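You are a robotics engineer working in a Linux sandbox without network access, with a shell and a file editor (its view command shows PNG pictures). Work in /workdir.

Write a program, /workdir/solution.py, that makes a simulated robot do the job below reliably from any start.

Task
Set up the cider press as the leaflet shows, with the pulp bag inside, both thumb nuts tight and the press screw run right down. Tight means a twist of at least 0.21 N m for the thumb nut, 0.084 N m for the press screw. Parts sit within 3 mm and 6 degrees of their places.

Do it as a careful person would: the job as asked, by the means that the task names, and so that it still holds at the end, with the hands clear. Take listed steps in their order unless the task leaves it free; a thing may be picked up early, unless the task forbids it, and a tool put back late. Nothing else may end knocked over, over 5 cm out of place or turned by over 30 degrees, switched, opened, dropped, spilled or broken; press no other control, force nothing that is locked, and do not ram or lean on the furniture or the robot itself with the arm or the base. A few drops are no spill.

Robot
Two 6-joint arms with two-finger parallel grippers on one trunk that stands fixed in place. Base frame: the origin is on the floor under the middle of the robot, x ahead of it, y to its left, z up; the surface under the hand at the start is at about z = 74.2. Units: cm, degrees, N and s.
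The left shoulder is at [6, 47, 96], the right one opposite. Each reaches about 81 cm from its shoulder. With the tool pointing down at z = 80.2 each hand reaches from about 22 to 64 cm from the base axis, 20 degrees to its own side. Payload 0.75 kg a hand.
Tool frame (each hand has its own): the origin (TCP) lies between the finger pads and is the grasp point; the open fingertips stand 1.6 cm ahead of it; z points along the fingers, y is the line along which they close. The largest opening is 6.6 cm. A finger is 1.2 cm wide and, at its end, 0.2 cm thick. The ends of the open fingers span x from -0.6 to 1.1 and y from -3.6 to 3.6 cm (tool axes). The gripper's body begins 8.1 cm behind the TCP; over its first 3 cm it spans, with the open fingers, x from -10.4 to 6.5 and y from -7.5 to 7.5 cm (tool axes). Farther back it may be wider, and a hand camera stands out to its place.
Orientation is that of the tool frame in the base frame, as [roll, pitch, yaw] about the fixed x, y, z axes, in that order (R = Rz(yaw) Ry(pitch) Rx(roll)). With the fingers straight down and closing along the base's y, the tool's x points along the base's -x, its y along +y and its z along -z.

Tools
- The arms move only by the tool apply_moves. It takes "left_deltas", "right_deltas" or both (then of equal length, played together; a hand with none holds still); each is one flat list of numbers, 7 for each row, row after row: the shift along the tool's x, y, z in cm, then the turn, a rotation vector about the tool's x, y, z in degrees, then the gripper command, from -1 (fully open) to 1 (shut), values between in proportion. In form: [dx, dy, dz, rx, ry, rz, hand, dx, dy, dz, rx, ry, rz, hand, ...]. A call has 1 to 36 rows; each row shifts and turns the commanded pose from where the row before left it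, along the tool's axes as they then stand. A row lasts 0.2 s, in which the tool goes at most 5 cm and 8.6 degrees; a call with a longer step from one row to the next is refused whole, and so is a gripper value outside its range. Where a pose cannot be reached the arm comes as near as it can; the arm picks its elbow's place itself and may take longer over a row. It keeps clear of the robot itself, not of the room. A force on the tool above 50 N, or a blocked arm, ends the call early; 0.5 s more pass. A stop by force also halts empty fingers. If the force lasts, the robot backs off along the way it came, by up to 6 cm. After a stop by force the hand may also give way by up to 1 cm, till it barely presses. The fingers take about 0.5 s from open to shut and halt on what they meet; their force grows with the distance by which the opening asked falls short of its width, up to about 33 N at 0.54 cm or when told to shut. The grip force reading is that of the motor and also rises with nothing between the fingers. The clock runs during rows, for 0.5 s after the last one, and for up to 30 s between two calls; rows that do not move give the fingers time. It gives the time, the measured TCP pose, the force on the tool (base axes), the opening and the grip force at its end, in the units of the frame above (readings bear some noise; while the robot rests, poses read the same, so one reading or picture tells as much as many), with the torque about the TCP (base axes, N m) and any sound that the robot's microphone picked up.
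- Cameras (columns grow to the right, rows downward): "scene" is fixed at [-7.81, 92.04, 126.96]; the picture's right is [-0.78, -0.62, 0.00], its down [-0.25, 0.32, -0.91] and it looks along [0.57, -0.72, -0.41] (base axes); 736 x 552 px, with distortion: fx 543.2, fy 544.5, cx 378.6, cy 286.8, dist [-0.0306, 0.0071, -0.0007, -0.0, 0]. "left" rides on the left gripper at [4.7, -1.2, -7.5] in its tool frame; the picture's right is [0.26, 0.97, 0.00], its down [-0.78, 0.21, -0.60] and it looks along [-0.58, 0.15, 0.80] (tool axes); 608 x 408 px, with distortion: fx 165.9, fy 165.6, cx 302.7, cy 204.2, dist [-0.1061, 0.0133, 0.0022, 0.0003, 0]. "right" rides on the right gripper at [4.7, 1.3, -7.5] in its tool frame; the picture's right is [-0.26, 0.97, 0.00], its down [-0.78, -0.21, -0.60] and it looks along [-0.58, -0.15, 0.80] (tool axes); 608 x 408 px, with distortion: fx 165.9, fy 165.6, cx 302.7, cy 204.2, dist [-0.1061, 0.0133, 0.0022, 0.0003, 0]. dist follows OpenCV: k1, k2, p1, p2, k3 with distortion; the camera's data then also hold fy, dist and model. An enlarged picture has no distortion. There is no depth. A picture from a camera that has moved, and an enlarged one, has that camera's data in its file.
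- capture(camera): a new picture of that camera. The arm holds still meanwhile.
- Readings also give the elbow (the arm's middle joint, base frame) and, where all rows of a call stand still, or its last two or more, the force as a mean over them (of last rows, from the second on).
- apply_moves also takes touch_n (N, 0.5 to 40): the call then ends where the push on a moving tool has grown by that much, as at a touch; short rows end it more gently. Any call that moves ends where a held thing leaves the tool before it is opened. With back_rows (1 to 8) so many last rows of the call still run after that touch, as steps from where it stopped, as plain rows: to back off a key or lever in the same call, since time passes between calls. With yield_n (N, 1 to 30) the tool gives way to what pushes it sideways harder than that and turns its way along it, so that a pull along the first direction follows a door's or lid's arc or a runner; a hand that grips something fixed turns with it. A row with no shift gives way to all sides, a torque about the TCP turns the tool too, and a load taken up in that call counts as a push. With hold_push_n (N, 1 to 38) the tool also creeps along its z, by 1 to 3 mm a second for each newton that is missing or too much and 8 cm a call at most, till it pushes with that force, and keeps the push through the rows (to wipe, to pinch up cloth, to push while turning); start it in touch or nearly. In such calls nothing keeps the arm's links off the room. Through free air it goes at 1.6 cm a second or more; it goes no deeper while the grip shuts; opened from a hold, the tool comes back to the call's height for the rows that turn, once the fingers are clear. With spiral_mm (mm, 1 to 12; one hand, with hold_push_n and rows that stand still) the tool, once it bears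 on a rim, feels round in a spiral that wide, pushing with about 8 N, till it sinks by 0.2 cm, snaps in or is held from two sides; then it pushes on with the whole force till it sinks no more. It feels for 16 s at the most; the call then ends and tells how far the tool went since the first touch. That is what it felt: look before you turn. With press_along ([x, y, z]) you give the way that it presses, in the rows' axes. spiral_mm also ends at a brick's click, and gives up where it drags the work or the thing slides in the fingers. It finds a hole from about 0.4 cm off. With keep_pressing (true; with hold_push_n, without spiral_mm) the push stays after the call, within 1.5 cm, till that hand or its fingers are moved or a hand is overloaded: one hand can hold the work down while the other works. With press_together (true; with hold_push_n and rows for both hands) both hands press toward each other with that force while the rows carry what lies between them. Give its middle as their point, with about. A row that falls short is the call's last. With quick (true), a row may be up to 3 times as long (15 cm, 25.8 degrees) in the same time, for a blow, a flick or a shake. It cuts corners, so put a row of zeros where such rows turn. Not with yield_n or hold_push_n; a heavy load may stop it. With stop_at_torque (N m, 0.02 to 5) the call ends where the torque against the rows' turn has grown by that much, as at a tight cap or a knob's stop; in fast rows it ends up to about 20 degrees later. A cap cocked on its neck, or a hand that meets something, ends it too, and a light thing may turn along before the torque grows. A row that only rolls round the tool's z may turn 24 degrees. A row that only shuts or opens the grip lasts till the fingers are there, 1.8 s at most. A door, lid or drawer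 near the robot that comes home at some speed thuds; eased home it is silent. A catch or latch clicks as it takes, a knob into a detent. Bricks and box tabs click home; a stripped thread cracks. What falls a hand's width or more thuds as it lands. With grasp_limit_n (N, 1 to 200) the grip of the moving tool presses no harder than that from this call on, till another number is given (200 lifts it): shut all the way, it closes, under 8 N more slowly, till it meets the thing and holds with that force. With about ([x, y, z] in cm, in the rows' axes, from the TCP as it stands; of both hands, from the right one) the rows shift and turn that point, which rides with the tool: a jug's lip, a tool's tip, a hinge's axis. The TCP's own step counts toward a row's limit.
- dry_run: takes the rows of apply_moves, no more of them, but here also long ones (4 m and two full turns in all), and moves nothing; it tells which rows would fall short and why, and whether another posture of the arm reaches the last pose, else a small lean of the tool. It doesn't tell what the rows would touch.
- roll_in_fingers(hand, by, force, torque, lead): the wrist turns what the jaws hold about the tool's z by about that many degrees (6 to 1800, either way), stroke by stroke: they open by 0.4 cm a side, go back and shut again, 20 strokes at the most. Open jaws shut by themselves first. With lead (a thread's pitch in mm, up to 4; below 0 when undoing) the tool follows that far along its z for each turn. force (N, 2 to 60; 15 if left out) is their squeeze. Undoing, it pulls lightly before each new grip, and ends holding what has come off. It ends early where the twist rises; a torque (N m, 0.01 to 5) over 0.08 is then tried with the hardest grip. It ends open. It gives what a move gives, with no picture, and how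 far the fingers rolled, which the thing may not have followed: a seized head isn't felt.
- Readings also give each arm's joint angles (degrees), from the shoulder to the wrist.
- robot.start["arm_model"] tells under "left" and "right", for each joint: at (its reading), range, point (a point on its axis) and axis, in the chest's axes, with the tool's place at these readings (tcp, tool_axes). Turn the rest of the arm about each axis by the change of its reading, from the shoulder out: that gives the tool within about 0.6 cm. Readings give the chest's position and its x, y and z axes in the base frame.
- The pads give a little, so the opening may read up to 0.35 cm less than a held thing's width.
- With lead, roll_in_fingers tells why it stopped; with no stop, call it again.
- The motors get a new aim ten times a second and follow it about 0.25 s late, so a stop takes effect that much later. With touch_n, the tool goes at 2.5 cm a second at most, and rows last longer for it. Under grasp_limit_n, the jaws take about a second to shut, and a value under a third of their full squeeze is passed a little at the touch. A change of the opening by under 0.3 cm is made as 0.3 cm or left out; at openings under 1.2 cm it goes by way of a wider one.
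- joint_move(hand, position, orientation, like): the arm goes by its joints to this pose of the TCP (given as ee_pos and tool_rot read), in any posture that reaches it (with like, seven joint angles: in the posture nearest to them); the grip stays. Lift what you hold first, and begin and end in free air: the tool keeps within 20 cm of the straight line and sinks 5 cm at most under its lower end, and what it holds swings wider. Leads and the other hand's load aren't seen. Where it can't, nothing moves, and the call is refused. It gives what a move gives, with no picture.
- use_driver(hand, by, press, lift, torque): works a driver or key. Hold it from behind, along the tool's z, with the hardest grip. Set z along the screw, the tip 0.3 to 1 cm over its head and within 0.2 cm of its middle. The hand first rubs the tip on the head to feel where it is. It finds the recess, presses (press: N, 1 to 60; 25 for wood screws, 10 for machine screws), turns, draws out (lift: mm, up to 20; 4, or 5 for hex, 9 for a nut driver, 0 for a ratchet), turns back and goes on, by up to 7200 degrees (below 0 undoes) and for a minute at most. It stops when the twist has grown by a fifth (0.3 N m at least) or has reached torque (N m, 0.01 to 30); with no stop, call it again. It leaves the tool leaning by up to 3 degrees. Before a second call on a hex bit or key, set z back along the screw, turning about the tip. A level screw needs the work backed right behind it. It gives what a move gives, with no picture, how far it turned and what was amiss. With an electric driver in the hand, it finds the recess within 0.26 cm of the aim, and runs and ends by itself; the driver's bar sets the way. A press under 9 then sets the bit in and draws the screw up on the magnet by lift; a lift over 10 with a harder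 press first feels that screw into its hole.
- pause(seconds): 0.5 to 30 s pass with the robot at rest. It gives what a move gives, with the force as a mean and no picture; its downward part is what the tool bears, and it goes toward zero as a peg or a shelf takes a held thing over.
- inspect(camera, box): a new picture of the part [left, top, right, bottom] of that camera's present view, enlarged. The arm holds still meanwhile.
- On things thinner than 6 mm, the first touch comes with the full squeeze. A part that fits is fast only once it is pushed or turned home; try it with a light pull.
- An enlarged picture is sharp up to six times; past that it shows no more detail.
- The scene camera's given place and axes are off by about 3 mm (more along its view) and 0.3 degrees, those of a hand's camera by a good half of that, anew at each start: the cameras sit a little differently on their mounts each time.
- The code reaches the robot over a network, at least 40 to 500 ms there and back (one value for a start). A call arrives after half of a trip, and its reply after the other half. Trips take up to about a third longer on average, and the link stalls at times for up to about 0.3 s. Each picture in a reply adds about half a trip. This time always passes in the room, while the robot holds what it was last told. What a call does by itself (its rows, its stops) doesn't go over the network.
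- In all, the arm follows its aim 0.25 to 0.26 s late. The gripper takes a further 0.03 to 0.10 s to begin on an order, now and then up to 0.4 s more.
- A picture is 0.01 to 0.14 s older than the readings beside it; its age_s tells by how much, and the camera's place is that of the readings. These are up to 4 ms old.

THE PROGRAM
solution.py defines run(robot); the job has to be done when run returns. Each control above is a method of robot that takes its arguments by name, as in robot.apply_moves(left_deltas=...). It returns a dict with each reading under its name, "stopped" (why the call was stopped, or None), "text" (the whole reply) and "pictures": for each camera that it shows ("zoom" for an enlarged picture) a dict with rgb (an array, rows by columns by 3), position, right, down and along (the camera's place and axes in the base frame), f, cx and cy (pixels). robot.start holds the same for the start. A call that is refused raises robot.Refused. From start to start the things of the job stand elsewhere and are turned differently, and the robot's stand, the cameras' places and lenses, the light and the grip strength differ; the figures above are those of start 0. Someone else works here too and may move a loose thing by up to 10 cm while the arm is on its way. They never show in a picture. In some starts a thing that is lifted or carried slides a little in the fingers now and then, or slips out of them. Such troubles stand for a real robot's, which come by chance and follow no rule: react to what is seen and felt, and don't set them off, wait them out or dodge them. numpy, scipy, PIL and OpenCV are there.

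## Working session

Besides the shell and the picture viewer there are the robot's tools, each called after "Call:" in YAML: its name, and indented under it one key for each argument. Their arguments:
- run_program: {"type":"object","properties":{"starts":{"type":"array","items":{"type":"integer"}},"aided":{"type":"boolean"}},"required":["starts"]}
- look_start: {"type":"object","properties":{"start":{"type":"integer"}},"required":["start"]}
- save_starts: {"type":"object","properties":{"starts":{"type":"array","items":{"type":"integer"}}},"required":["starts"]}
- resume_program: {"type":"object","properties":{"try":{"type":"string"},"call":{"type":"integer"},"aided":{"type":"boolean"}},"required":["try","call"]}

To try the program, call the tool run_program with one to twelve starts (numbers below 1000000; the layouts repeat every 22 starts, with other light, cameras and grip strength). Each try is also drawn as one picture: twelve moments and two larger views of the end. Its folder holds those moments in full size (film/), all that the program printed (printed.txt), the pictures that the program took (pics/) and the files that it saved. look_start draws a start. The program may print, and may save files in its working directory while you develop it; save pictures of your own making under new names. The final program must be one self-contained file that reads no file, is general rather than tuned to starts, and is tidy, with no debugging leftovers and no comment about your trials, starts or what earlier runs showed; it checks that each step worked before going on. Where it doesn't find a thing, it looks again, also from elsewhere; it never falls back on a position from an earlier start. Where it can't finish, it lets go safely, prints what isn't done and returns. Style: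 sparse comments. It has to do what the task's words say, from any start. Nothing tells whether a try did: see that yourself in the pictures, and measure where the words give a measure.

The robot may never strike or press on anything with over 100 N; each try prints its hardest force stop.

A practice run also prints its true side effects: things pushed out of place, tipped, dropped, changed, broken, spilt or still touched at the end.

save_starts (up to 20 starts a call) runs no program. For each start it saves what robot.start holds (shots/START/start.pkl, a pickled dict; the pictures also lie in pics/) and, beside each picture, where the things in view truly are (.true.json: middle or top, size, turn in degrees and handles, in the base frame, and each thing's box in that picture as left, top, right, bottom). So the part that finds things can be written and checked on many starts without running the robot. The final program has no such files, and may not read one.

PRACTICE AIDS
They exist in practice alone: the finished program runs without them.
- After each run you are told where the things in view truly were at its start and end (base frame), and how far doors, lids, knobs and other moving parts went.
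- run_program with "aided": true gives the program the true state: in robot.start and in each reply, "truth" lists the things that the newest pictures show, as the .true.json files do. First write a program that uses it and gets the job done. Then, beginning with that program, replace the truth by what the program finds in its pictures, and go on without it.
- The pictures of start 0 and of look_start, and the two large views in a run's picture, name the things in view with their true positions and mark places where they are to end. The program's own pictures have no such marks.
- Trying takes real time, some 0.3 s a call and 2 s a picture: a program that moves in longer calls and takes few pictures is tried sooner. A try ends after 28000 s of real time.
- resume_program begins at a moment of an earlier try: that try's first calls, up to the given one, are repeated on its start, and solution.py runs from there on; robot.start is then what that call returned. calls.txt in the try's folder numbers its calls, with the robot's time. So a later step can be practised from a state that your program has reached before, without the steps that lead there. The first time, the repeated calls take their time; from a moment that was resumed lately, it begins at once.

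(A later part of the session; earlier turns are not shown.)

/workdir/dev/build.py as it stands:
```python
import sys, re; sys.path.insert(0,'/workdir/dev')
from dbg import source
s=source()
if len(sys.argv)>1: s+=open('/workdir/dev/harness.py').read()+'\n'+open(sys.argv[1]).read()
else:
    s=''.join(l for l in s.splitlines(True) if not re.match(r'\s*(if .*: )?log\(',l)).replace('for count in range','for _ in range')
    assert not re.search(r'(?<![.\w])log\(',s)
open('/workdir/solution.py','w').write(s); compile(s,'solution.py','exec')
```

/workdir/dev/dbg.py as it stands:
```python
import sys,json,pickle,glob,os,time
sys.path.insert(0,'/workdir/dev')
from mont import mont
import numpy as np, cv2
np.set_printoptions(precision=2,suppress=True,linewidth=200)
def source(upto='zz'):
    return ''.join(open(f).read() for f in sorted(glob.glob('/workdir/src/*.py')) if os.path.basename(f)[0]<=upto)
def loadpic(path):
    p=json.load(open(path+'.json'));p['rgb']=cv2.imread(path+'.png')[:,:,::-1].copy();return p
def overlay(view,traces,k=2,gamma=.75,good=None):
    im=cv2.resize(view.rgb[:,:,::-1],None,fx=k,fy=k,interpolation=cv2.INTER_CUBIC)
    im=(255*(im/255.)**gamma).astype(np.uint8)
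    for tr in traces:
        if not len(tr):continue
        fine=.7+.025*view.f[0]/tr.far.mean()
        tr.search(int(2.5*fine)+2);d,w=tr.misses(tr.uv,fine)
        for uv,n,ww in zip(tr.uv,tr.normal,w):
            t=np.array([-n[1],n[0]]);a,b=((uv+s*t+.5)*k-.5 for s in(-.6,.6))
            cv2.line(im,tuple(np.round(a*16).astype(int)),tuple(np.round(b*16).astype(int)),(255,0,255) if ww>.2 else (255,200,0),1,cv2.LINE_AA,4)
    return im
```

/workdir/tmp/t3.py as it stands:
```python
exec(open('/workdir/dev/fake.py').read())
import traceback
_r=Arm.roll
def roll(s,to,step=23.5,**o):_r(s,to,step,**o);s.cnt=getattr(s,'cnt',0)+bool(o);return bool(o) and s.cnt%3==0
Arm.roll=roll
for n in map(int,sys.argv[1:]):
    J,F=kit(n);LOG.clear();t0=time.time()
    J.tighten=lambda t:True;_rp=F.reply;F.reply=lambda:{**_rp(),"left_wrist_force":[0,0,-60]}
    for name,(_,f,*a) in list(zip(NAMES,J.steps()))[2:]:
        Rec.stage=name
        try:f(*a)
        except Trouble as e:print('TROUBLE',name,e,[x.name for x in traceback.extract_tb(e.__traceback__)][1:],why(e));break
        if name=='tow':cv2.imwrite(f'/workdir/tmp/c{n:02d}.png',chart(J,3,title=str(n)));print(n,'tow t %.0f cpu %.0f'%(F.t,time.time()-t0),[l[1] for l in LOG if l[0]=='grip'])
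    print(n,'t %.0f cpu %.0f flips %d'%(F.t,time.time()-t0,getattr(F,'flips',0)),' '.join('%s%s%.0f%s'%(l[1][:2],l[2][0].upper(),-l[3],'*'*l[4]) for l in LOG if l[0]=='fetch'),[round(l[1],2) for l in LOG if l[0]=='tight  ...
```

```bash
cd /workdir && export OMP_NUM_THREADS=1 OPENBLAS_NUM_THREADS=1 && (timeout 560 python3 tmp/t3.py 68 36 69 > tmp/o1.txt 2>&1 & timeout 560 python3 tmp/t5.py 5 68 36 > tmp/o2.txt 2>&1; wait); cat tmp/o1.txt tmp/o2.txt | cut -c1-260
```

```text
68 tow t 181 cpu 10 ['nut', 'nut', 'bag', 'nut']
s9 lower best -0.3; start [ 35.   2. 103.] arm 8.2/8.2 room 32 [-55.  27.  59.  -8.  82.  26.]; end [39. 27. 92.] stave 0.6/0.6 room 53 [-24.  10. 107. -18.  65.  93.]; mid [39. 27. 93.] stave 0.6/0.6 room 56 minroom 32
68 t 1407 cpu 37 flips 2 stR0 stR0 stR0 stR0 stR0 stR1 stR0 stR1 stR1 stR1 hoL1 baL0 plL0 beR3 nuL1 nuL3 scR3 [np.float64(-0.31)]
tow lower best -0.8; start [ 41. -11.  80.] base 4.1/4.1 room 11 [-59.  55.  61.  -2.  23.   0.]; end [40. 45. 78.] nut 3.1/2.6 room 16 [ -5.  18. 150.  -7. -28.   0.]; mid [45. 27. 79.] hoop 1.5/1.5 room -0 minroom -3
36 tow t 249 cpu 15 ['nut', 'nut', 'beam', 'hoop', 'plate', 'bag']
36 t 1516 cpu 44 flips 6 stR2 stR1 stR2 stR1 stR2 stR1 stR1 stR1 stR1 stR1 hoL1 baL0 plL0 beL2 nuL1 nuL1 scR12* scR1 [np.float64(-0.8)]
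69 tow t 202 cpu 11 ['nut', 'nut', 'beam', 'plate', 'bag']
s9 lower best -0.3; start [ 35.   3. 104.] base 3.7/3.7 room 32 [-54.  25.  59.  -6.  82.  27.]; end [33.  7. 93.] stave 0.6/0.6 room 42 [-55.  18.  92.  -1.  54.   8.]; mid [33.  7. 93.] stave 0.6/0.6 room 42 minroom 32
69 t 1412 cpu 39 flips 2 stR0 stR0 stR0 stR0 stR0 stR0 stR0 stR0 stR0 stR0 hoL1 baL0 plL0 beL1 nuL1 nuL2 scR4 [np.float64(-0.32)]
68 0 ok cpu 6 ['nut', 'nut'] lack -0.8 inland 20 [-1, 0, 0, -2, -1, -1]
68 1 ok cpu 12 ['nut', 'nut', 'bag', 'nut', 'nut'] lack -1.0 inland 18 [-1, 0, 0, -2, -1, -3]
68 2 ok cpu 13 ['nut', 'nut', 'bag', 'nut'] lack -0.8 inland 15 [-1, 0, 0, -1, -1, -1]
68 3 ok cpu 11 ['nut', 'nut', 'bag', 'nut'] lack -1.0 inland 19 [-1, 0, 0, -6, -1, -1]
68 4 TROUBLE the base does not come within reach ['make_room', 'tow'] cpu 11 ['nut', 'nut'] lack 11.3 inland 13 [-2, 0, 0, -29, -1, -1]
36 0 ok cpu 15 ['nut', 'nut', 'beam', 'hoop', 'plate', 'bag'] lack -1.6 inland 19 [-1, 0, 0, -2, -1, -1]
36 1 ok cpu 8 ['nut', 'nut', 'plate'] lack -0.9 inland 9 [-1, -1, -1, -2, -2, -2]
36 2 TROUBLE the base does not come within reach ['make_room', 'tow'] cpu 12 ['nut', 'nut'] lack 27.8 inland 24 [-1, -1, 0, -2, -1, -2]
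36 3 TROUBLE no clear way for the left arm ['make_room', 'shift_part', 'set_down', 'lower', 'travel'] cpu 4 ['nut', 'nut'] lack 27.5 inland 23 [-1, -1, -1, -2, -137, -2]
36 4 ok cpu 10 ['nut', 'nut', 'beam', 'plate', 'bag'] lack -1.5 inland 16 [-1, -1, -1, -2, -1, -2]
```

```bash
cd /workdir && cp -r src bak/src_032 && python3 dev/build.py && cp solution.py bak/clean_032.py && cat dev/m_b.py && python3 dev/build.py dev/m_b.py && df -h /workdir | tail -1 && du -sh runs
```

```text
N=int(os.getcwd().split('start')[-1].split('_')[0]) if 'start' in os.getcwd() else -1
TRIES=8
/dev/vda        252G   33G   50G  40% /
31G	runs
```

Call:
run_program:
  starts: [88,89,90,92,93,94,95,96,97,98,99,105]
  aided: true

```text
start 88: the program ran to its end; ended at 2029 s after 1101 calls; force stops 0; side effects: none; picture: runs/032_start88/film.png
truly, at the start (base frame, cm): press base middle [60.3, 6.2, 83.4], turned -91.0 degrees; oak stave middle [37.2, -3.8, 80.8], turned -89.0 degrees; oak stave middle [37.3, -9.1, 80.8], turned -89.0 degrees; oak stave middle [37.4, -14.3, 80.8], turned -89.0 degrees; oak stave middle [37.5, -19.6, 80.8], turned -89.0 degrees; oak stave middle [37.7, -24.9, 80.8], turned -89.0 degrees; oak stave middle [44.7, -3.6, 80.8], turned -89.0 degrees; oak stave middle [44.8, -8.9, 80.8], turned -89.0 degrees; oak stave middle [44.9, -14.2, 80.8], turned -89.0 degrees; oak stave middle [45.1, -19.4, 80.8], turned -89.0 degrees; oak stave middle [45.2, -24.7, 80.8], turned -89.0 degrees; top hoop middle [60.3, 52.0, 75.1], turned 32.0 degrees; pulp bag middle [66.6, 29.7, 80.0], turned -49.0 degrees; pressing plate middle [50.4, 32.7, 75.6], turned 7.0 degrees; crossbeam middle [41.3, 33.7, 75.1], turned -88.0 degrees; thumb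 nut middle [42.4, 10.6, 74.9], turned 137.0 degrees
truly, at the end (base frame, cm): press base middle [45.6, 20.3, 83.4], turned -103.0 degrees; oak stave middle [41.6, 18.1, 82.3], turned 112.0 degrees; oak stave middle [43.0, 24.1, 82.3], turned 41.0 degrees; oak stave middle [49.0, 24.6, 82.3], turned -31.0 degrees; oak stave middle [51.4, 18.9, 82.3], turned -104.0 degrees; oak stave middle [46.7, 14.9, 82.3], turned -175.0 degrees; oak stave middle [43.7, 15.7, 82.3], turned 149.0 degrees; oak stave middle [41.3, 21.3, 82.3], turned 77.0 degrees; oak stave middle [45.9, 25.3, 82.3], turned 5.0 degrees; oak stave middle [51.1, 22.1, 82.3], turned -67.0 degrees; oak stave middle [49.7, 16.2, 82.3], turned -140.0 degrees; top hoop middle [46.4, 20.1, 87.4], turned -12.0 degrees; pulp bag middle [46.3, 19.9, 82.5], turned -92.0 degrees; pressing plate middle [46.3, 20.1, 87.8], turned -13.0 degrees; crossbeam middle [46.4, 20.1, 90.6], turned 77.0 degrees; thumb nut middle [48.8, 30.6, 91.8], turned -126.0 degrees
the stave is not where it was.
the stave is not where it was.
the stave is not in its seat.

start 89: the program ran to its end; ended at 2095 s after 1138 calls; force stops 0; side effects: none; picture: runs/032_start89/film.png
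truly, at the start (base frame, cm): press base middle [52.5, 7.9, 82.4], turned -89.0 degrees; oak stave middle [33.3, -12.5, 79.9], turned -98.0 degrees; oak stave middle [32.6, -17.7, 79.9], turned -98.0 degrees; oak stave middle [31.9, -22.8, 79.9], turned -98.0 degrees; oak stave middle [31.2, -28.0, 79.9], turned -98.0 degrees; oak stave middle [30.5, -33.1, 79.9], turned -98.0 degrees; oak stave middle [40.7, -13.5, 79.9], turned -98.0 degrees; oak stave middle [40.0, -18.7, 79.9], turned -98.0 degrees; oak stave middle [39.3, -23.8, 79.9], turned -98.0 degrees; oak stave middle [38.6, -29.0, 79.9], turned -98.0 degrees; oak stave middle [37.9, -34.1, 79.9], turned -98.0 degrees; top hoop middle [53.6, 55.7, 74.3], turned 44.0 degrees; pulp bag middle [58.7, 27.2, 79.1], turned -85.0 degrees; pressing plate middle [47.2, 32.5, 74.7], turned 85.0 degrees; crossbeam middle [33.4, 32.3, 74.3], turned 102.0 degrees; thumb nut middle [32.3, 14.9, 74.1], turned -19.0 degrees
truly, at the end (base frame, cm): press base middle [40.4, 13.2, 82.4], turned -110.0 degrees; oak stave middle [36.2, 11.5, 81.4], turned 105.0 degrees; oak stave middle [38.2, 17.2, 81.4], turned 34.0 degrees; oak stave middle [44.2, 17.0, 81.4], turned 142.0 degrees; oak stave middle [45.8, 11.2, 81.4], turned -110.0 degrees; oak stave middle [40.9, 7.9, 81.4], turned 179.0 degrees; oak stave middle [37.9, 8.9, 81.4], turned -38.0 degrees; oak stave middle [36.3, 14.7, 81.4], turned 70.0 degrees; oak stave middle [41.3, 18.1, 81.4], turned 178.0 degrees; oak stave middle [45.9, 14.3, 81.4], turned -74.0 degrees; oak stave middle [43.9, 8.7, 81.4], turned -146.0 degrees; top hoop middle [41.0, 13.0, 86.4], turned -11.0 degrees; pulp bag middle [41.2, 13.0, 81.5], turned -113.0 degrees; pressing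 plate middle [41.1, 13.0, 86.8], turned 56.0 degrees; crossbeam middle [41.2, 13.0, 89.5], turned 70.0 degrees; thumb nut middle [44.7, 23.0, 90.8], turned -45.0 degrees
the beam slipped from the left hand.
the hoop is not where it was.
the nut slipped from the left hand.

start 90: the program ran to its end; ended at 2028 s after 1145 calls; force stops 0; side effects: none; picture: runs/032_start90/film.png
truly, at the start (base frame, cm): press base middle [51.8, 10.3, 83.3], turned -10.0 degrees; oak stave middle [24.3, -15.6, 80.7], turned -78.0 degrees; oak stave middle [25.4, -20.9, 80.7], turned -78.0 degrees; oak stave middle [26.5, -26.1, 80.7], turned -78.0 degrees; oak stave middle [27.6, -31.3, 80.7], turned -78.0 degrees; oak stave middle [28.7, -36.6, 80.7], turned -78.0 degrees; oak stave middle [31.8, -14.1, 80.7], turned -78.0 degrees; oak stave middle [32.9, -19.3, 80.7], turned -78.0 degrees; oak stave middle [34.0, -24.5, 80.7], turned -78.0 degrees; oak stave middle [35.1, -29.8, 80.7], turned -78.0 degrees; oak stave middle [36.2, -35.0, 80.7], turned -78.0 degrees; top hoop middle [26.8, 56.7, 74.9], turned 154.0 degrees; pulp bag middle [38.7, 36.7, 79.9], turned 176.0 degrees; pressing plate middle [46.5, 57.5, 75.3], turned 9.0 degrees; crossbeam middle [22.9, 23.2, 74.9], turned -76.0 degrees; thumb nut middle [31.3, -1.0, 74.7], turned 18.0 degrees
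truly, at the end (base frame, cm): press base middle [42.2, 17.8, 83.3], turned 14.0 degrees; oak stave middle [38.0, 21.9, 82.2], turned 50.0 degrees; oak stave middle [44.0, 23.4, 82.2], turned -22.0 degrees; oak stave middle [43.3, 13.4, 82.2], turned -166.0 degrees; oak stave middle [37.5, 15.7, 82.2], turned -58.0 degrees; oak stave middle [36.8, 18.9, 82.2], turned -93.0 degrees; oak stave middle [40.8, 23.6, 82.2], turned 14.0 degrees; oak stave middle [46.4, 21.3, 82.2], turned -58.0 degrees; oak stave middle [46.0, 15.2, 82.2], turned -130.0 degrees; oak stave middle [40.0, 13.6, 82.2], turned 158.0 degrees; top hoop middle [41.9, 18.5, 87.3], turned 130.0 degrees; pulp bag middle [42.2, 18.6, 82.4], turned 150.0 degrees; pressing plate middle [42.1, 18.5, 87.7], turned -55.0 degrees; crossbeam middle [42.0, 18.4, 90.6], turned 14.0 degrees; thumb nut middle [52.6, 21.2, 91.9], turned 77.0 degrees; thumb nut middle [31.3, 15.9, 91.9], turned 46.0 degrees
the nut slipped from the left hand.
the left hand missed the screw.

start 92: the program ran to its end; ended at 1912 s after 1082 calls; force stops 0; side effects: none; picture: runs/032_start92/film.png
truly, at the start (base frame, cm): press base middle [46.7, -2.8, 84.7], turned -91.0 degrees; oak stave middle [26.7, -26.7, 82.0], turned -85.0 degrees; oak stave middle [27.2, -32.4, 82.0], turned -85.0 degrees; oak stave middle [27.7, -38.1, 82.0], turned -85.0 degrees; oak stave middle [28.2, -43.8, 82.0], turned -85.0 degrees; oak stave middle [28.6, -49.5, 82.0], turned -85.0 degrees; oak stave middle [34.9, -26.0, 82.0], turned -85.0 degrees; oak stave middle [35.3, -31.7, 82.0], turned -85.0 degrees; oak stave middle [35.8, -37.4, 82.0], turned -85.0 degrees; oak stave middle [36.3, -43.1, 82.0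], turned -85.0 degrees; oak stave middle [36.8, -48.8, 82.0], turned -85.0 degrees; top hoop middle [46.6, 34.9, 75.8], turned 5.0 degrees; pulp bag middle [59.6, 17.7, 81.1], turned -82.0 degrees; pressing plate middle [45.3, 19.5, 76.3], turned -93.0 degrees; crossbeam middle [33.2, 30.6, 75.8], turned 85.0 degrees; thumb nut middle [31.0, 4.8, 75.5], turned -114.0 degrees
truly, at the end (base frame, cm): press base middle [28.5, 11.6, 84.7], turned -90.0 degrees; oak stave middle [24.8, 8.2, 83.6], turned -54.0 degrees; oak stave middle [24.8, 14.9, 83.6], turned 54.0 degrees; oak stave middle [31.1, 17.0, 83.6], turned -18.0 degrees; oak stave middle [35.0, 11.6, 83.6], turned -89.0 degrees; oak stave middle [31.1, 6.2, 83.6], turned -162.0 degrees; oak stave middle [27.7, 6.3, 83.6], turned -18.0 degrees; oak stave middle [23.7, 11.5, 83.6], turned 90.0 degrees; oak stave middle [27.7, 16.9, 83.6], turned 18.0 degrees; oak stave middle [33.9, 14.9, 83.6], turned -54.0 degrees; oak stave middle [33.9, 8.3, 83.6], turned -126.0 degrees; top hoop middle [29.3, 11.6, 89.1], turned -42.0 degrees; pulp bag middle [29.4, 11.6, 83.8], turned -101.0 degrees; pressing plate middle [29.4, 11.6, 89.5], turned -122.0 degrees; crossbeam middle [29.4, 11.6, 92.6], turned 90.0 degrees; thumb nut middle [29.4, -0.2, 93.9], turned -45.0 degrees
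the nut slipped from the left hand.
the nut is not where it was.

start 93: the program ran to its end; ended at 1686 s after 1017 calls; force stops 0; side effects: none; picture: runs/032_start93/film.png
truly, at the start (base frame, cm): press base middle [42.0, 2.3, 83.1], turned -95.0 degrees; oak stave middle [26.6, -23.2, 80.4], turned -77.0 degrees; oak stave middle [27.9, -28.6, 80.4], turned -77.0 degrees; oak stave middle [29.1, -34.0, 80.4], turned -77.0 degrees; oak stave middle [30.4, -39.4, 80.4], turned -77.0 degrees; oak stave middle [31.6, -44.7, 80.4], turned -77.0 degrees; oak stave middle [34.3, -21.4, 80.4], turned -77.0 degrees; oak stave middle [35.6, -26.8, 80.4], turned -77.0 degrees; oak stave middle [36.8, -32.2, 80.4], turned -77.0 degrees; oak stave middle [38.1, -37.6, 80.4], turned -77.0 degrees; oak stave middle [39.3, -42.9, 80.4], turned -77.0 degrees; top hoop middle [44.8, 45.0, 74.4], turned -153.0 degrees; pulp bag middle [54.1, 25.1, 79.6], turned -54.0 degrees; pressing plate middle [39.8, 23.9, 74.9], turned -113.0 degrees; crossbeam middle [28.0, 36.8, 74.4], turned 92.0 degrees; thumb nut middle [27.8, 9.9, 74.2], turned -16.0 degrees
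truly, at the end (base frame, cm): press base middle [35.4, 11.3, 83.1], turned -106.0 degrees; oak stave middle [41.3, 12.9, 82.0], turned -70.0 degrees; oak stave middle [39.3, 6.8, 82.0], turned -143.0 degrees; oak stave middle [33.1, 6.6, 82.0], turned 146.0 degrees; oak stave middle [31.0, 12.6, 82.0], turned -106.0 degrees; oak stave middle [36.0, 16.5, 82.0], turned 2.0 degrees; oak stave middle [39.2, 15.6, 82.0], turned -34.0 degrees; oak stave middle [41.4, 9.5, 82.0], turned -106.0 degrees; oak stave middle [36.3, 5.6, 82.0], turned -179.0 degrees; oak stave middle [31.0, 9.2, 82.0], turned -70.0 degrees; oak stave middle [32.8, 15.4, 82.0], turned 38.0 degrees; top hoop middle [36.2, 11.1, 87.3], turned 161.0 degrees; pulp bag middle [36.4, 11.1, 82.1], turned -99.0 degrees; pressing plate middle [36.1, 11.0, 87.7], turned -93.0 degrees; crossbeam middle [36.2, 11.0, 90.6], turned -106.0 degrees; thumb nut middle [39.3, 22.0, 91.9], turned 62.0 degrees

start 94: the program ran to its end; ended at 1780 s after 1035 calls; force stops 0; side effects: none; picture: runs/032_start94/film.png
truly, at the start (base frame, cm): press base middle [51.4, 2.2, 82.7], turned -104.0 degrees; oak stave middle [35.1, -22.6, 80.1], turned -97.0 degrees; oak stave middle [34.4, -27.8, 80.1], turned -97.0 degrees; oak stave middle [33.7, -33.0, 80.1], turned -97.0 degrees; oak stave middle [33.0, -38.1, 80.1], turned -97.0 degrees; oak stave middle [32.4, -43.3, 80.1], turned -97.0 degrees; oak stave middle [42.5, -23.6, 80.1], turned -97.0 degrees; oak stave middle [41.8, -28.8, 80.1], turned -97.0 degrees; oak stave middle [41.1, -33.9, 80.1], turned -97.0 degrees; oak stave middle [40.4, -39.1, 80.1], turned -97.0 degrees; oak stave middle [39.8, -44.3, 80.1], turned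 -97.0 degrees; top hoop middle [54.2, 41.3, 74.5], turned 59.0 degrees; pulp bag middle [56.0, 26.7, 79.3], turned -90.0 degrees; pressing plate middle [38.8, 37.8, 74.9], turned 94.0 degrees; crossbeam middle [28.5, 31.8, 74.5], turned -86.0 degrees; thumb nut middle [34.3, 13.6, 74.3], turned -140.0 degrees
truly, at the end (base frame, cm): press base middle [39.7, 11.3, 82.7], turned -125.0 degrees; oak stave middle [35.2, 10.7, 81.6], turned 91.0 degrees; oak stave middle [38.7, 15.7, 81.6], turned 19.0 degrees; oak stave middle [44.4, 13.9, 81.6], turned -54.0 degrees; oak stave middle [44.6, 7.9, 81.6], turned -125.0 degrees; oak stave middle [38.9, 5.9, 81.6], turned -17.0 degrees; oak stave middle [36.2, 7.8, 81.6], turned -53.0 degrees; oak stave middle [36.1, 13.8, 81.6], turned 55.0 degrees; oak stave middle [41.9, 15.6, 81.7], turned -16.0 degrees; oak stave middle [45.5, 10.9, 81.6], turned -89.0 degrees; oak stave middle [42.1, 6.0, 81.6], turned -161.0 degrees; top hoop middle [40.4, 10.8, 86.6], turned 12.0 degrees; pulp bag middle [40.5, 10.7, 81.8], turned -114.0 degrees; pressing plate middle [40.3, 10.8, 87.0], turned 70.0 degrees; crossbeam middle [40.4, 10.9, 89.8], turned -125.0 degrees; thumb nut middle [34.2, 2.0, 91.1], turned -49.0 degrees
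the nut is not where it was.
the nut slipped from the left hand.

start 95: the program ran to its end; ended at 1855 s after 1032 calls; force stops 0; side effects: cp beam is still touched; picture: runs/032_start95/film.png
truly, at the start (base frame, cm): press base middle [46.3, -2.0, 82.9], turned -87.0 degrees; oak stave middle [30.8, -21.7, 80.4], turned -92.0 degrees; oak stave middle [30.6, -26.9, 80.4], turned -92.0 degrees; oak stave middle [30.4, -32.1, 80.4], turned -92.0 degrees; oak stave middle [30.3, -37.4, 80.4], turned -92.0 degrees; oak stave middle [30.1, -42.6, 80.4], turned -92.0 degrees; oak stave middle [38.3, -21.9, 80.4], turned -92.0 degrees; oak stave middle [38.1, -27.2, 80.4], turned -92.0 degrees; oak stave middle [37.9, -32.4, 80.4], turned -92.0 degrees; oak stave middle [37.7, -37.6, 80.4], turned -92.0 degrees; oak stave middle [37.6, -42.8, 80.4], turned -92.0 degrees; top hoop middle [52.3, 40.2, 74.7], turned 111.0 degrees; pulp bag middle [62.6, 18.9, 79.6], turned -88.0 degrees; pressing plate middle [49.2, 23.7, 75.2], turned -43.0 degrees; crossbeam middle [31.5, 18.5, 74.7], turned 92.0 degrees; thumb nut middle [30.0, -3.3, 74.5], turned -147.0 degrees
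truly, at the end (base frame, cm): press base middle [29.3, 26.3, 85.6], turned -41.0 degrees; oak stave middle [29.4, 21.8, 84.3], turned -5.0 degrees; oak stave middle [24.8, 25.8, 84.3], turned 102.0 degrees; oak stave middle [27.2, 31.3, 84.9], turned 30.0 degrees; oak stave middle [33.2, 30.7, 85.1], turned -41.0 degrees; oak stave middle [34.6, 24.9, 84.8], turned -113.0 degrees; oak stave middle [32.5, 22.5, 84.5], turned 31.0 degrees; oak stave middle [26.4, 23.0, 84.2], turned -42.0 degrees; oak stave middle [25.1, 28.9, 84.6], turned 65.0 degrees; oak stave middle [30.3, 31.9, 85.1], turned -5.0 degrees; oak stave middle [34.8, 28.1, 85.0], turned -77.0 degrees; top hoop middle [29.6, 26.4, 89.6], turned 108.0 degrees; pulp bag middle [29.8, 26.8, 84.8], turned -78.0 degrees; pressing plate middle [29.2, 26.4, 90.0], turned -22.0 degrees; crossbeam middle [30.8, 28.5, 94.8], turned 153.0 degrees; thumb nut middle [40.8, 38.3, 74.5], turned -106.0 degrees
the base is not where it was.
the beam slipped from the left hand.
the base is not to be found.
the base is not to be found.
the base is not where it was.
the left arm was stopped.
the base is not where it was.
the left arm was stopped.
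FAILED beam

start 96: the program ran to its end; ended at 2124 s after 1265 calls; force stops 0; side effects: cp screw is still touched; picture: runs/032_start96/film.png
truly, at the start (base frame, cm): press base middle [60.0, 6.8, 84.0], turned 91.0 degrees; oak stave middle [35.1, -13.8, 81.3], turned -81.0 degrees; oak stave middle [36.0, -19.5, 81.3], turned -81.0 degrees; oak stave middle [36.9, -25.2, 81.3], turned -81.0 degrees; oak stave middle [37.8, -30.8, 81.3], turned -81.0 degrees; oak stave middle [38.7, -36.5, 81.3], turned -81.0 degrees; oak stave middle [43.1, -12.6, 81.3], turned -81.0 degrees; oak stave middle [44.0, -18.2, 81.3], turned -81.0 degrees; oak stave middle [44.9, -23.9, 81.3], turned -81.0 degrees; oak stave middle [45.8, -29.5, 81.3], turned -81.0 degrees; oak stave middle [46.7, -35.2, 81.3], turned -81.0 degrees; top hoop middle [56.5, 47.1, 75.1], turned 155.0 degrees; pulp bag middle [59.3, 29.3, 80.4], turned -88.0 degrees; pressing plate middle [34.4, 20.5, 75.6], turned 131.0 degrees; crossbeam middle [34.5, 45.2, 75.1], turned -79.0 degrees; thumb nut middle [43.8, 9.4, 74.8], turned 12.0 degrees
truly, at the end (base frame, cm): press base middle [44.7, 19.6, 84.0], turned 85.0 degrees; oak stave middle [39.0, 16.8, 82.9], turned -59.0 degrees; oak stave middle [39.6, 23.4, 82.9], turned 47.0 degrees; oak stave middle [46.1, 24.8, 82.9], turned -25.0 degrees; oak stave middle [49.5, 19.1, 82.9], turned -95.0 degrees; oak stave middle [45.1, 14.1, 82.9], turned -167.0 degrees; oak stave middle [41.6, 14.5, 82.9], turned 157.0 degrees; oak stave middle [38.3, 20.2, 82.9], turned 85.0 degrees; oak stave middle [42.6, 25.2, 82.9], turned 13.0 degrees; oak stave middle [48.7, 22.5, 82.9], turned -59.0 degrees; oak stave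 middle [48.0, 16.0, 82.9], turned -131.0 degrees; top hoop middle [43.8, 19.6, 88.4], turned 120.0 degrees; pulp bag middle [44.0, 19.6, 83.1], turned -104.0 degrees; pressing plate middle [43.8, 19.6, 88.9], turned 139.0 degrees; crossbeam middle [43.9, 19.8, 91.9], turned -95.0 degrees; thumb nut middle [42.7, 7.9, 93.3], turned -142.0 degrees
the stave slipped from the right hand.
the right hand missed the screw.
the screw slipped from the right hand.
the right hand met something.
the left hand met something.
the screw sits badly in the right hand.
the left hand met something.
the screw sits badly in the right hand.
the right hand met something.
FAILED screw

start 97: the program ran to its end; ended at 2179 s after 1024 calls; force stops 0; side effects: none; picture: runs/032_start97/film.png
truly, at the start (base frame, cm): press base middle [49.8, -1.4, 82.5], turned 92.0 degrees; oak stave middle [36.9, -26.0, 79.9], turned -100.0 degrees; oak stave middle [35.9, -31.2, 79.9], turned -100.0 degrees; oak stave middle [35.0, -36.4, 79.9], turned -100.0 degrees; oak stave middle [34.0, -41.6, 79.9], turned -100.0 degrees; oak stave middle [33.1, -46.8, 79.9], turned -100.0 degrees; oak stave middle [44.3, -27.4, 79.9], turned -100.0 degrees; oak stave middle [43.3, -32.6, 79.9], turned -100.0 degrees; oak stave middle [42.4, -37.8, 79.9], turned -100.0 degrees; oak stave middle [41.5, -43.0, 79.9], turned -100.0 degrees; oak stave middle [40.5, -48.2, 79.9], turned -100.0 degrees; top hoop middle [56.1, 41.1, 74.2], turned 13.0 degrees; pulp bag middle [55.5, 21.8, 79.1], turned -63.0 degrees; pressing plate middle [43.1, 24.7, 74.6], turned 96.0 degrees; crossbeam middle [29.9, 30.6, 74.2], turned -104.0 degrees; thumb nut middle [43.7, 15.3, 74.0], turned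 -44.0 degrees
truly, at the end (base frame, cm): press base middle [35.2, 7.7, 82.5], turned 64.0 degrees; oak stave middle [29.4, 7.0, 81.4], turned -80.0 degrees; oak stave middle [32.1, 12.6, 81.4], turned 29.0 degrees; oak stave middle [38.1, 11.8, 81.4], turned -44.0 degrees; oak stave middle [39.1, 5.8, 81.4], turned -116.0 degrees; oak stave middle [33.8, 2.9, 81.4], turned 172.0 degrees; oak stave middle [30.9, 4.2, 81.4], turned 136.0 degrees; oak stave middle [29.9, 10.2, 81.4], turned 64.0 degrees; oak stave middle [35.3, 13.2, 81.4], turned -8.0 degrees; oak stave middle [39.6, 8.9, 81.4], turned -81.0 degrees; oak stave middle [37.0, 3.4, 81.4], turned -151.0 degrees; top hoop middle [34.4, 8.0, 86.5], turned -23.0 degrees; pulp bag middle [34.5, 8.0, 81.6], turned -102.0 degrees; pressing plate middle [34.5, 8.0, 86.9], turned 121.0 degrees; crossbeam middle [34.6, 7.9, 89.7], turned -116.0 degrees; thumb nut middle [39.3, 17.8, 90.9], turned -35.0 degrees

start 98: the program ran to its end; ended at 1989 s after 1151 calls; force stops 0; side effects: none; picture: runs/032_start98/film.png
truly, at the start (base frame, cm): press base middle [54.9, 0.9, 83.4], turned -91.0 degrees; oak stave middle [30.0, -15.4, 80.7], turned -89.0 degrees; oak stave middle [30.1, -21.1, 80.7], turned -89.0 degrees; oak stave middle [30.3, -26.8, 80.7], turned -89.0 degrees; oak stave middle [30.4, -32.5, 80.7], turned -89.0 degrees; oak stave middle [30.5, -38.2, 80.7], turned -89.0 degrees; oak stave middle [38.2, -15.2, 80.7], turned -89.0 degrees; oak stave middle [38.3, -20.9, 80.7], turned -89.0 degrees; oak stave middle [38.4, -26.6, 80.7], turned -89.0 degrees; oak stave middle [38.5, -32.3, 80.7], turned -89.0 degrees; oak stave middle [38.6, -38.0, 80.7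], turned -89.0 degrees; top hoop middle [48.7, 46.5, 74.5], turned 175.0 degrees; pulp bag middle [61.6, 22.1, 79.8], turned 105.0 degrees; pressing plate middle [42.1, 25.7, 74.9], turned -18.0 degrees; crossbeam middle [27.3, 18.3, 74.5], turned -95.0 degrees; thumb nut middle [35.4, 11.8, 74.2], turned 174.0 degrees
truly, at the end (base frame, cm): press base middle [38.9, 16.4, 83.4], turned -99.0 degrees; oak stave middle [34.7, 13.7, 82.3], turned -63.0 degrees; oak stave middle [35.7, 20.3, 82.3], turned 45.0 degrees; oak stave middle [42.3, 21.3, 82.3], turned -27.0 degrees; oak stave middle [45.3, 15.4, 82.3], turned -99.0 degrees; oak stave middle [40.7, 10.8, 82.3], turned -171.0 degrees; oak stave middle [37.2, 11.4, 82.3], turned -25.0 degrees; oak stave middle [34.2, 17.2, 82.3], turned 81.0 degrees; oak stave middle [38.8, 21.9, 82.3], turned 9.0 degrees; oak stave middle [44.8, 18.9, 82.3], turned -63.0 degrees; oak stave middle [43.8, 12.4, 82.3], turned -135.0 degrees; top hoop middle [39.8, 16.3, 87.8], turned 135.0 degrees; pulp bag middle [39.9, 16.1, 82.4], turned 65.0 degrees; pressing plate middle [39.7, 16.3, 88.2], turned -16.0 degrees; crossbeam middle [39.8, 16.3, 91.2], turned -99.0 degrees; thumb nut middle [41.5, 27.9, 92.6], turned -67.0 degrees

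start 99: the program ran to its end; ended at 1976 s after 1088 calls; force stops 0; side effects: none; picture: runs/032_start99/film.png
truly, at the start (base frame, cm): press base middle [51.3, 2.8, 83.5], turned -82.0 degrees; oak stave middle [31.8, -19.9, 80.9], turned -82.0 degrees; oak stave middle [32.5, -25.3, 80.9], turned -82.0 degrees; oak stave middle [33.2, -30.7, 80.9], turned -82.0 degrees; oak stave middle [33.9, -36.1, 80.9], turned -82.0 degrees; oak stave middle [34.7, -41.4, 80.9], turned -82.0 degrees; oak stave middle [39.5, -18.9, 80.9], turned -82.0 degrees; oak stave middle [40.2, -24.3, 80.9], turned -82.0 degrees; oak stave middle [40.9, -29.7, 80.9], turned -82.0 degrees; oak stave middle [41.6, -35.0, 80.9], turned -82.0 degrees; oak stave middle [42.4, -40.4, 80.9], turned -82.0 degrees; top hoop middle [52.8, 41.9, 75.0], turned 38.0 degrees; pulp bag middle [56.8, 25.1, 80.1], turned 139.0 degrees; pressing plate middle [31.7, 15.5, 75.5], turned -14.0 degrees; crossbeam middle [36.6, 46.7, 75.0], turned 87.0 degrees; thumb nut middle [29.3, -0.3, 74.8], turned -78.0 degrees
truly, at the end (base frame, cm): press base middle [32.7, 13.2, 83.5], turned -81.0 degrees; oak stave middle [29.7, 9.6, 82.5], turned -45.0 degrees; oak stave middle [28.7, 15.8, 82.5], turned 63.0 degrees; oak stave middle [34.4, 18.6, 82.5], turned -9.0 degrees; oak stave middle [38.8, 14.2, 82.5], turned -81.0 degrees; oak stave middle [35.9, 8.6, 82.5], turned -153.0 degrees; oak stave middle [32.7, 8.0, 82.5], turned 171.0 degrees; oak stave middle [28.2, 12.5, 82.5], turned 100.0 degrees; oak stave middle [31.1, 18.1, 82.5], turned 27.0 degrees; oak stave middle [37.2, 17.1, 82.5], turned -47.0 degrees; top hoop middle [33.4, 13.3, 87.7], turned -1.0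 degrees; pulp bag middle [33.5, 13.1, 82.6], turned 120.0 degrees; pressing plate middle [33.4, 13.4, 88.1], turned 8.0 degrees; crossbeam middle [33.5, 13.4, 91.0], turned -81.0 degrees; thumb nut middle [35.2, 2.3, 92.3], turned -147.0 degrees; thumb nut middle [31.8, 24.4, 92.3], turned -138.0 degrees

start 105: the program ran to its end; ended at 1952 s after 1070 calls; force stops 0; side effects: none; picture: runs/032_start105/film.png
truly, at the start (base frame, cm): press base middle [65.0, 10.1, 83.5], turned 79.0 degrees; oak stave middle [34.0, -3.0, 80.9], turned -103.0 degrees; oak stave middle [32.7, -8.3, 80.9], turned -103.0 degrees; oak stave middle [31.5, -13.5, 80.9], turned -103.0 degrees; oak stave middle [30.3, -18.8, 80.9], turned -103.0 degrees; oak stave middle [29.0, -24.1, 80.9], turned -103.0 degrees; oak stave middle [41.5, -4.8, 80.9], turned -103.0 degrees; oak stave middle [40.3, -10.0, 80.9], turned -103.0 degrees; oak stave middle [39.0, -15.3, 80.9], turned -103.0 degrees; oak stave middle [37.8, -20.6, 80.9], turned -103.0 degrees; oak stave middle [36.6, -25.9, 80.9], turned -103.0 degrees; top hoop middle [57.7, 58.5, 75.0], turned 24.0 degrees; pulp bag middle [66.7, 35.6, 80.1], turned 9.0 degrees; pressing plate middle [51.9, 33.5, 75.5], turned -5.0 degrees; crossbeam middle [39.5, 50.4, 75.0], turned 90.0 degrees; thumb nut middle [39.0, 20.1, 74.8], turned 89.0 degrees
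truly, at the end (base frame, cm): press base middle [40.9, 14.4, 83.5], turned 82.0 degrees; oak stave middle [35.4, 12.1, 82.4], turned 118.0 degrees; oak stave middle [36.3, 18.3, 82.4], turned 46.0 degrees; oak stave middle [42.5, 19.3, 82.4], turned -26.0 degrees; oak stave middle [45.4, 13.8, 82.4], turned -98.0 degrees; oak stave middle [41.1, 9.3, 82.4], turned 10.0 degrees; oak stave middle [37.9, 9.8, 82.4], turned -26.0 degrees; oak stave middle [34.9, 15.3, 82.4], turned 82.0 degrees; oak stave middle [39.3, 19.7, 82.4], turned 9.0 degrees; oak stave middle [44.9, 17.0, 82.4], turned -62.0 degrees; oak stave middle [44.0, 10.8, 82.4], turned -134.0 degrees; top hoop middle [40.1, 14.5, 87.6], turned -16.0 degrees; pulp bag middle [40.2, 14.5, 82.6], turned -25.0 degrees; pressing plate middle [40.2, 14.5, 88.0], turned -24.0 degrees; crossbeam middle [40.2, 14.6, 90.9], turned -98.0 degrees; thumb nut middle [41.7, 25.6, 92.2], turned -169.0 degrees
the nut slipped from the left hand.
the left hand met something.
the screw is not where it was.
```

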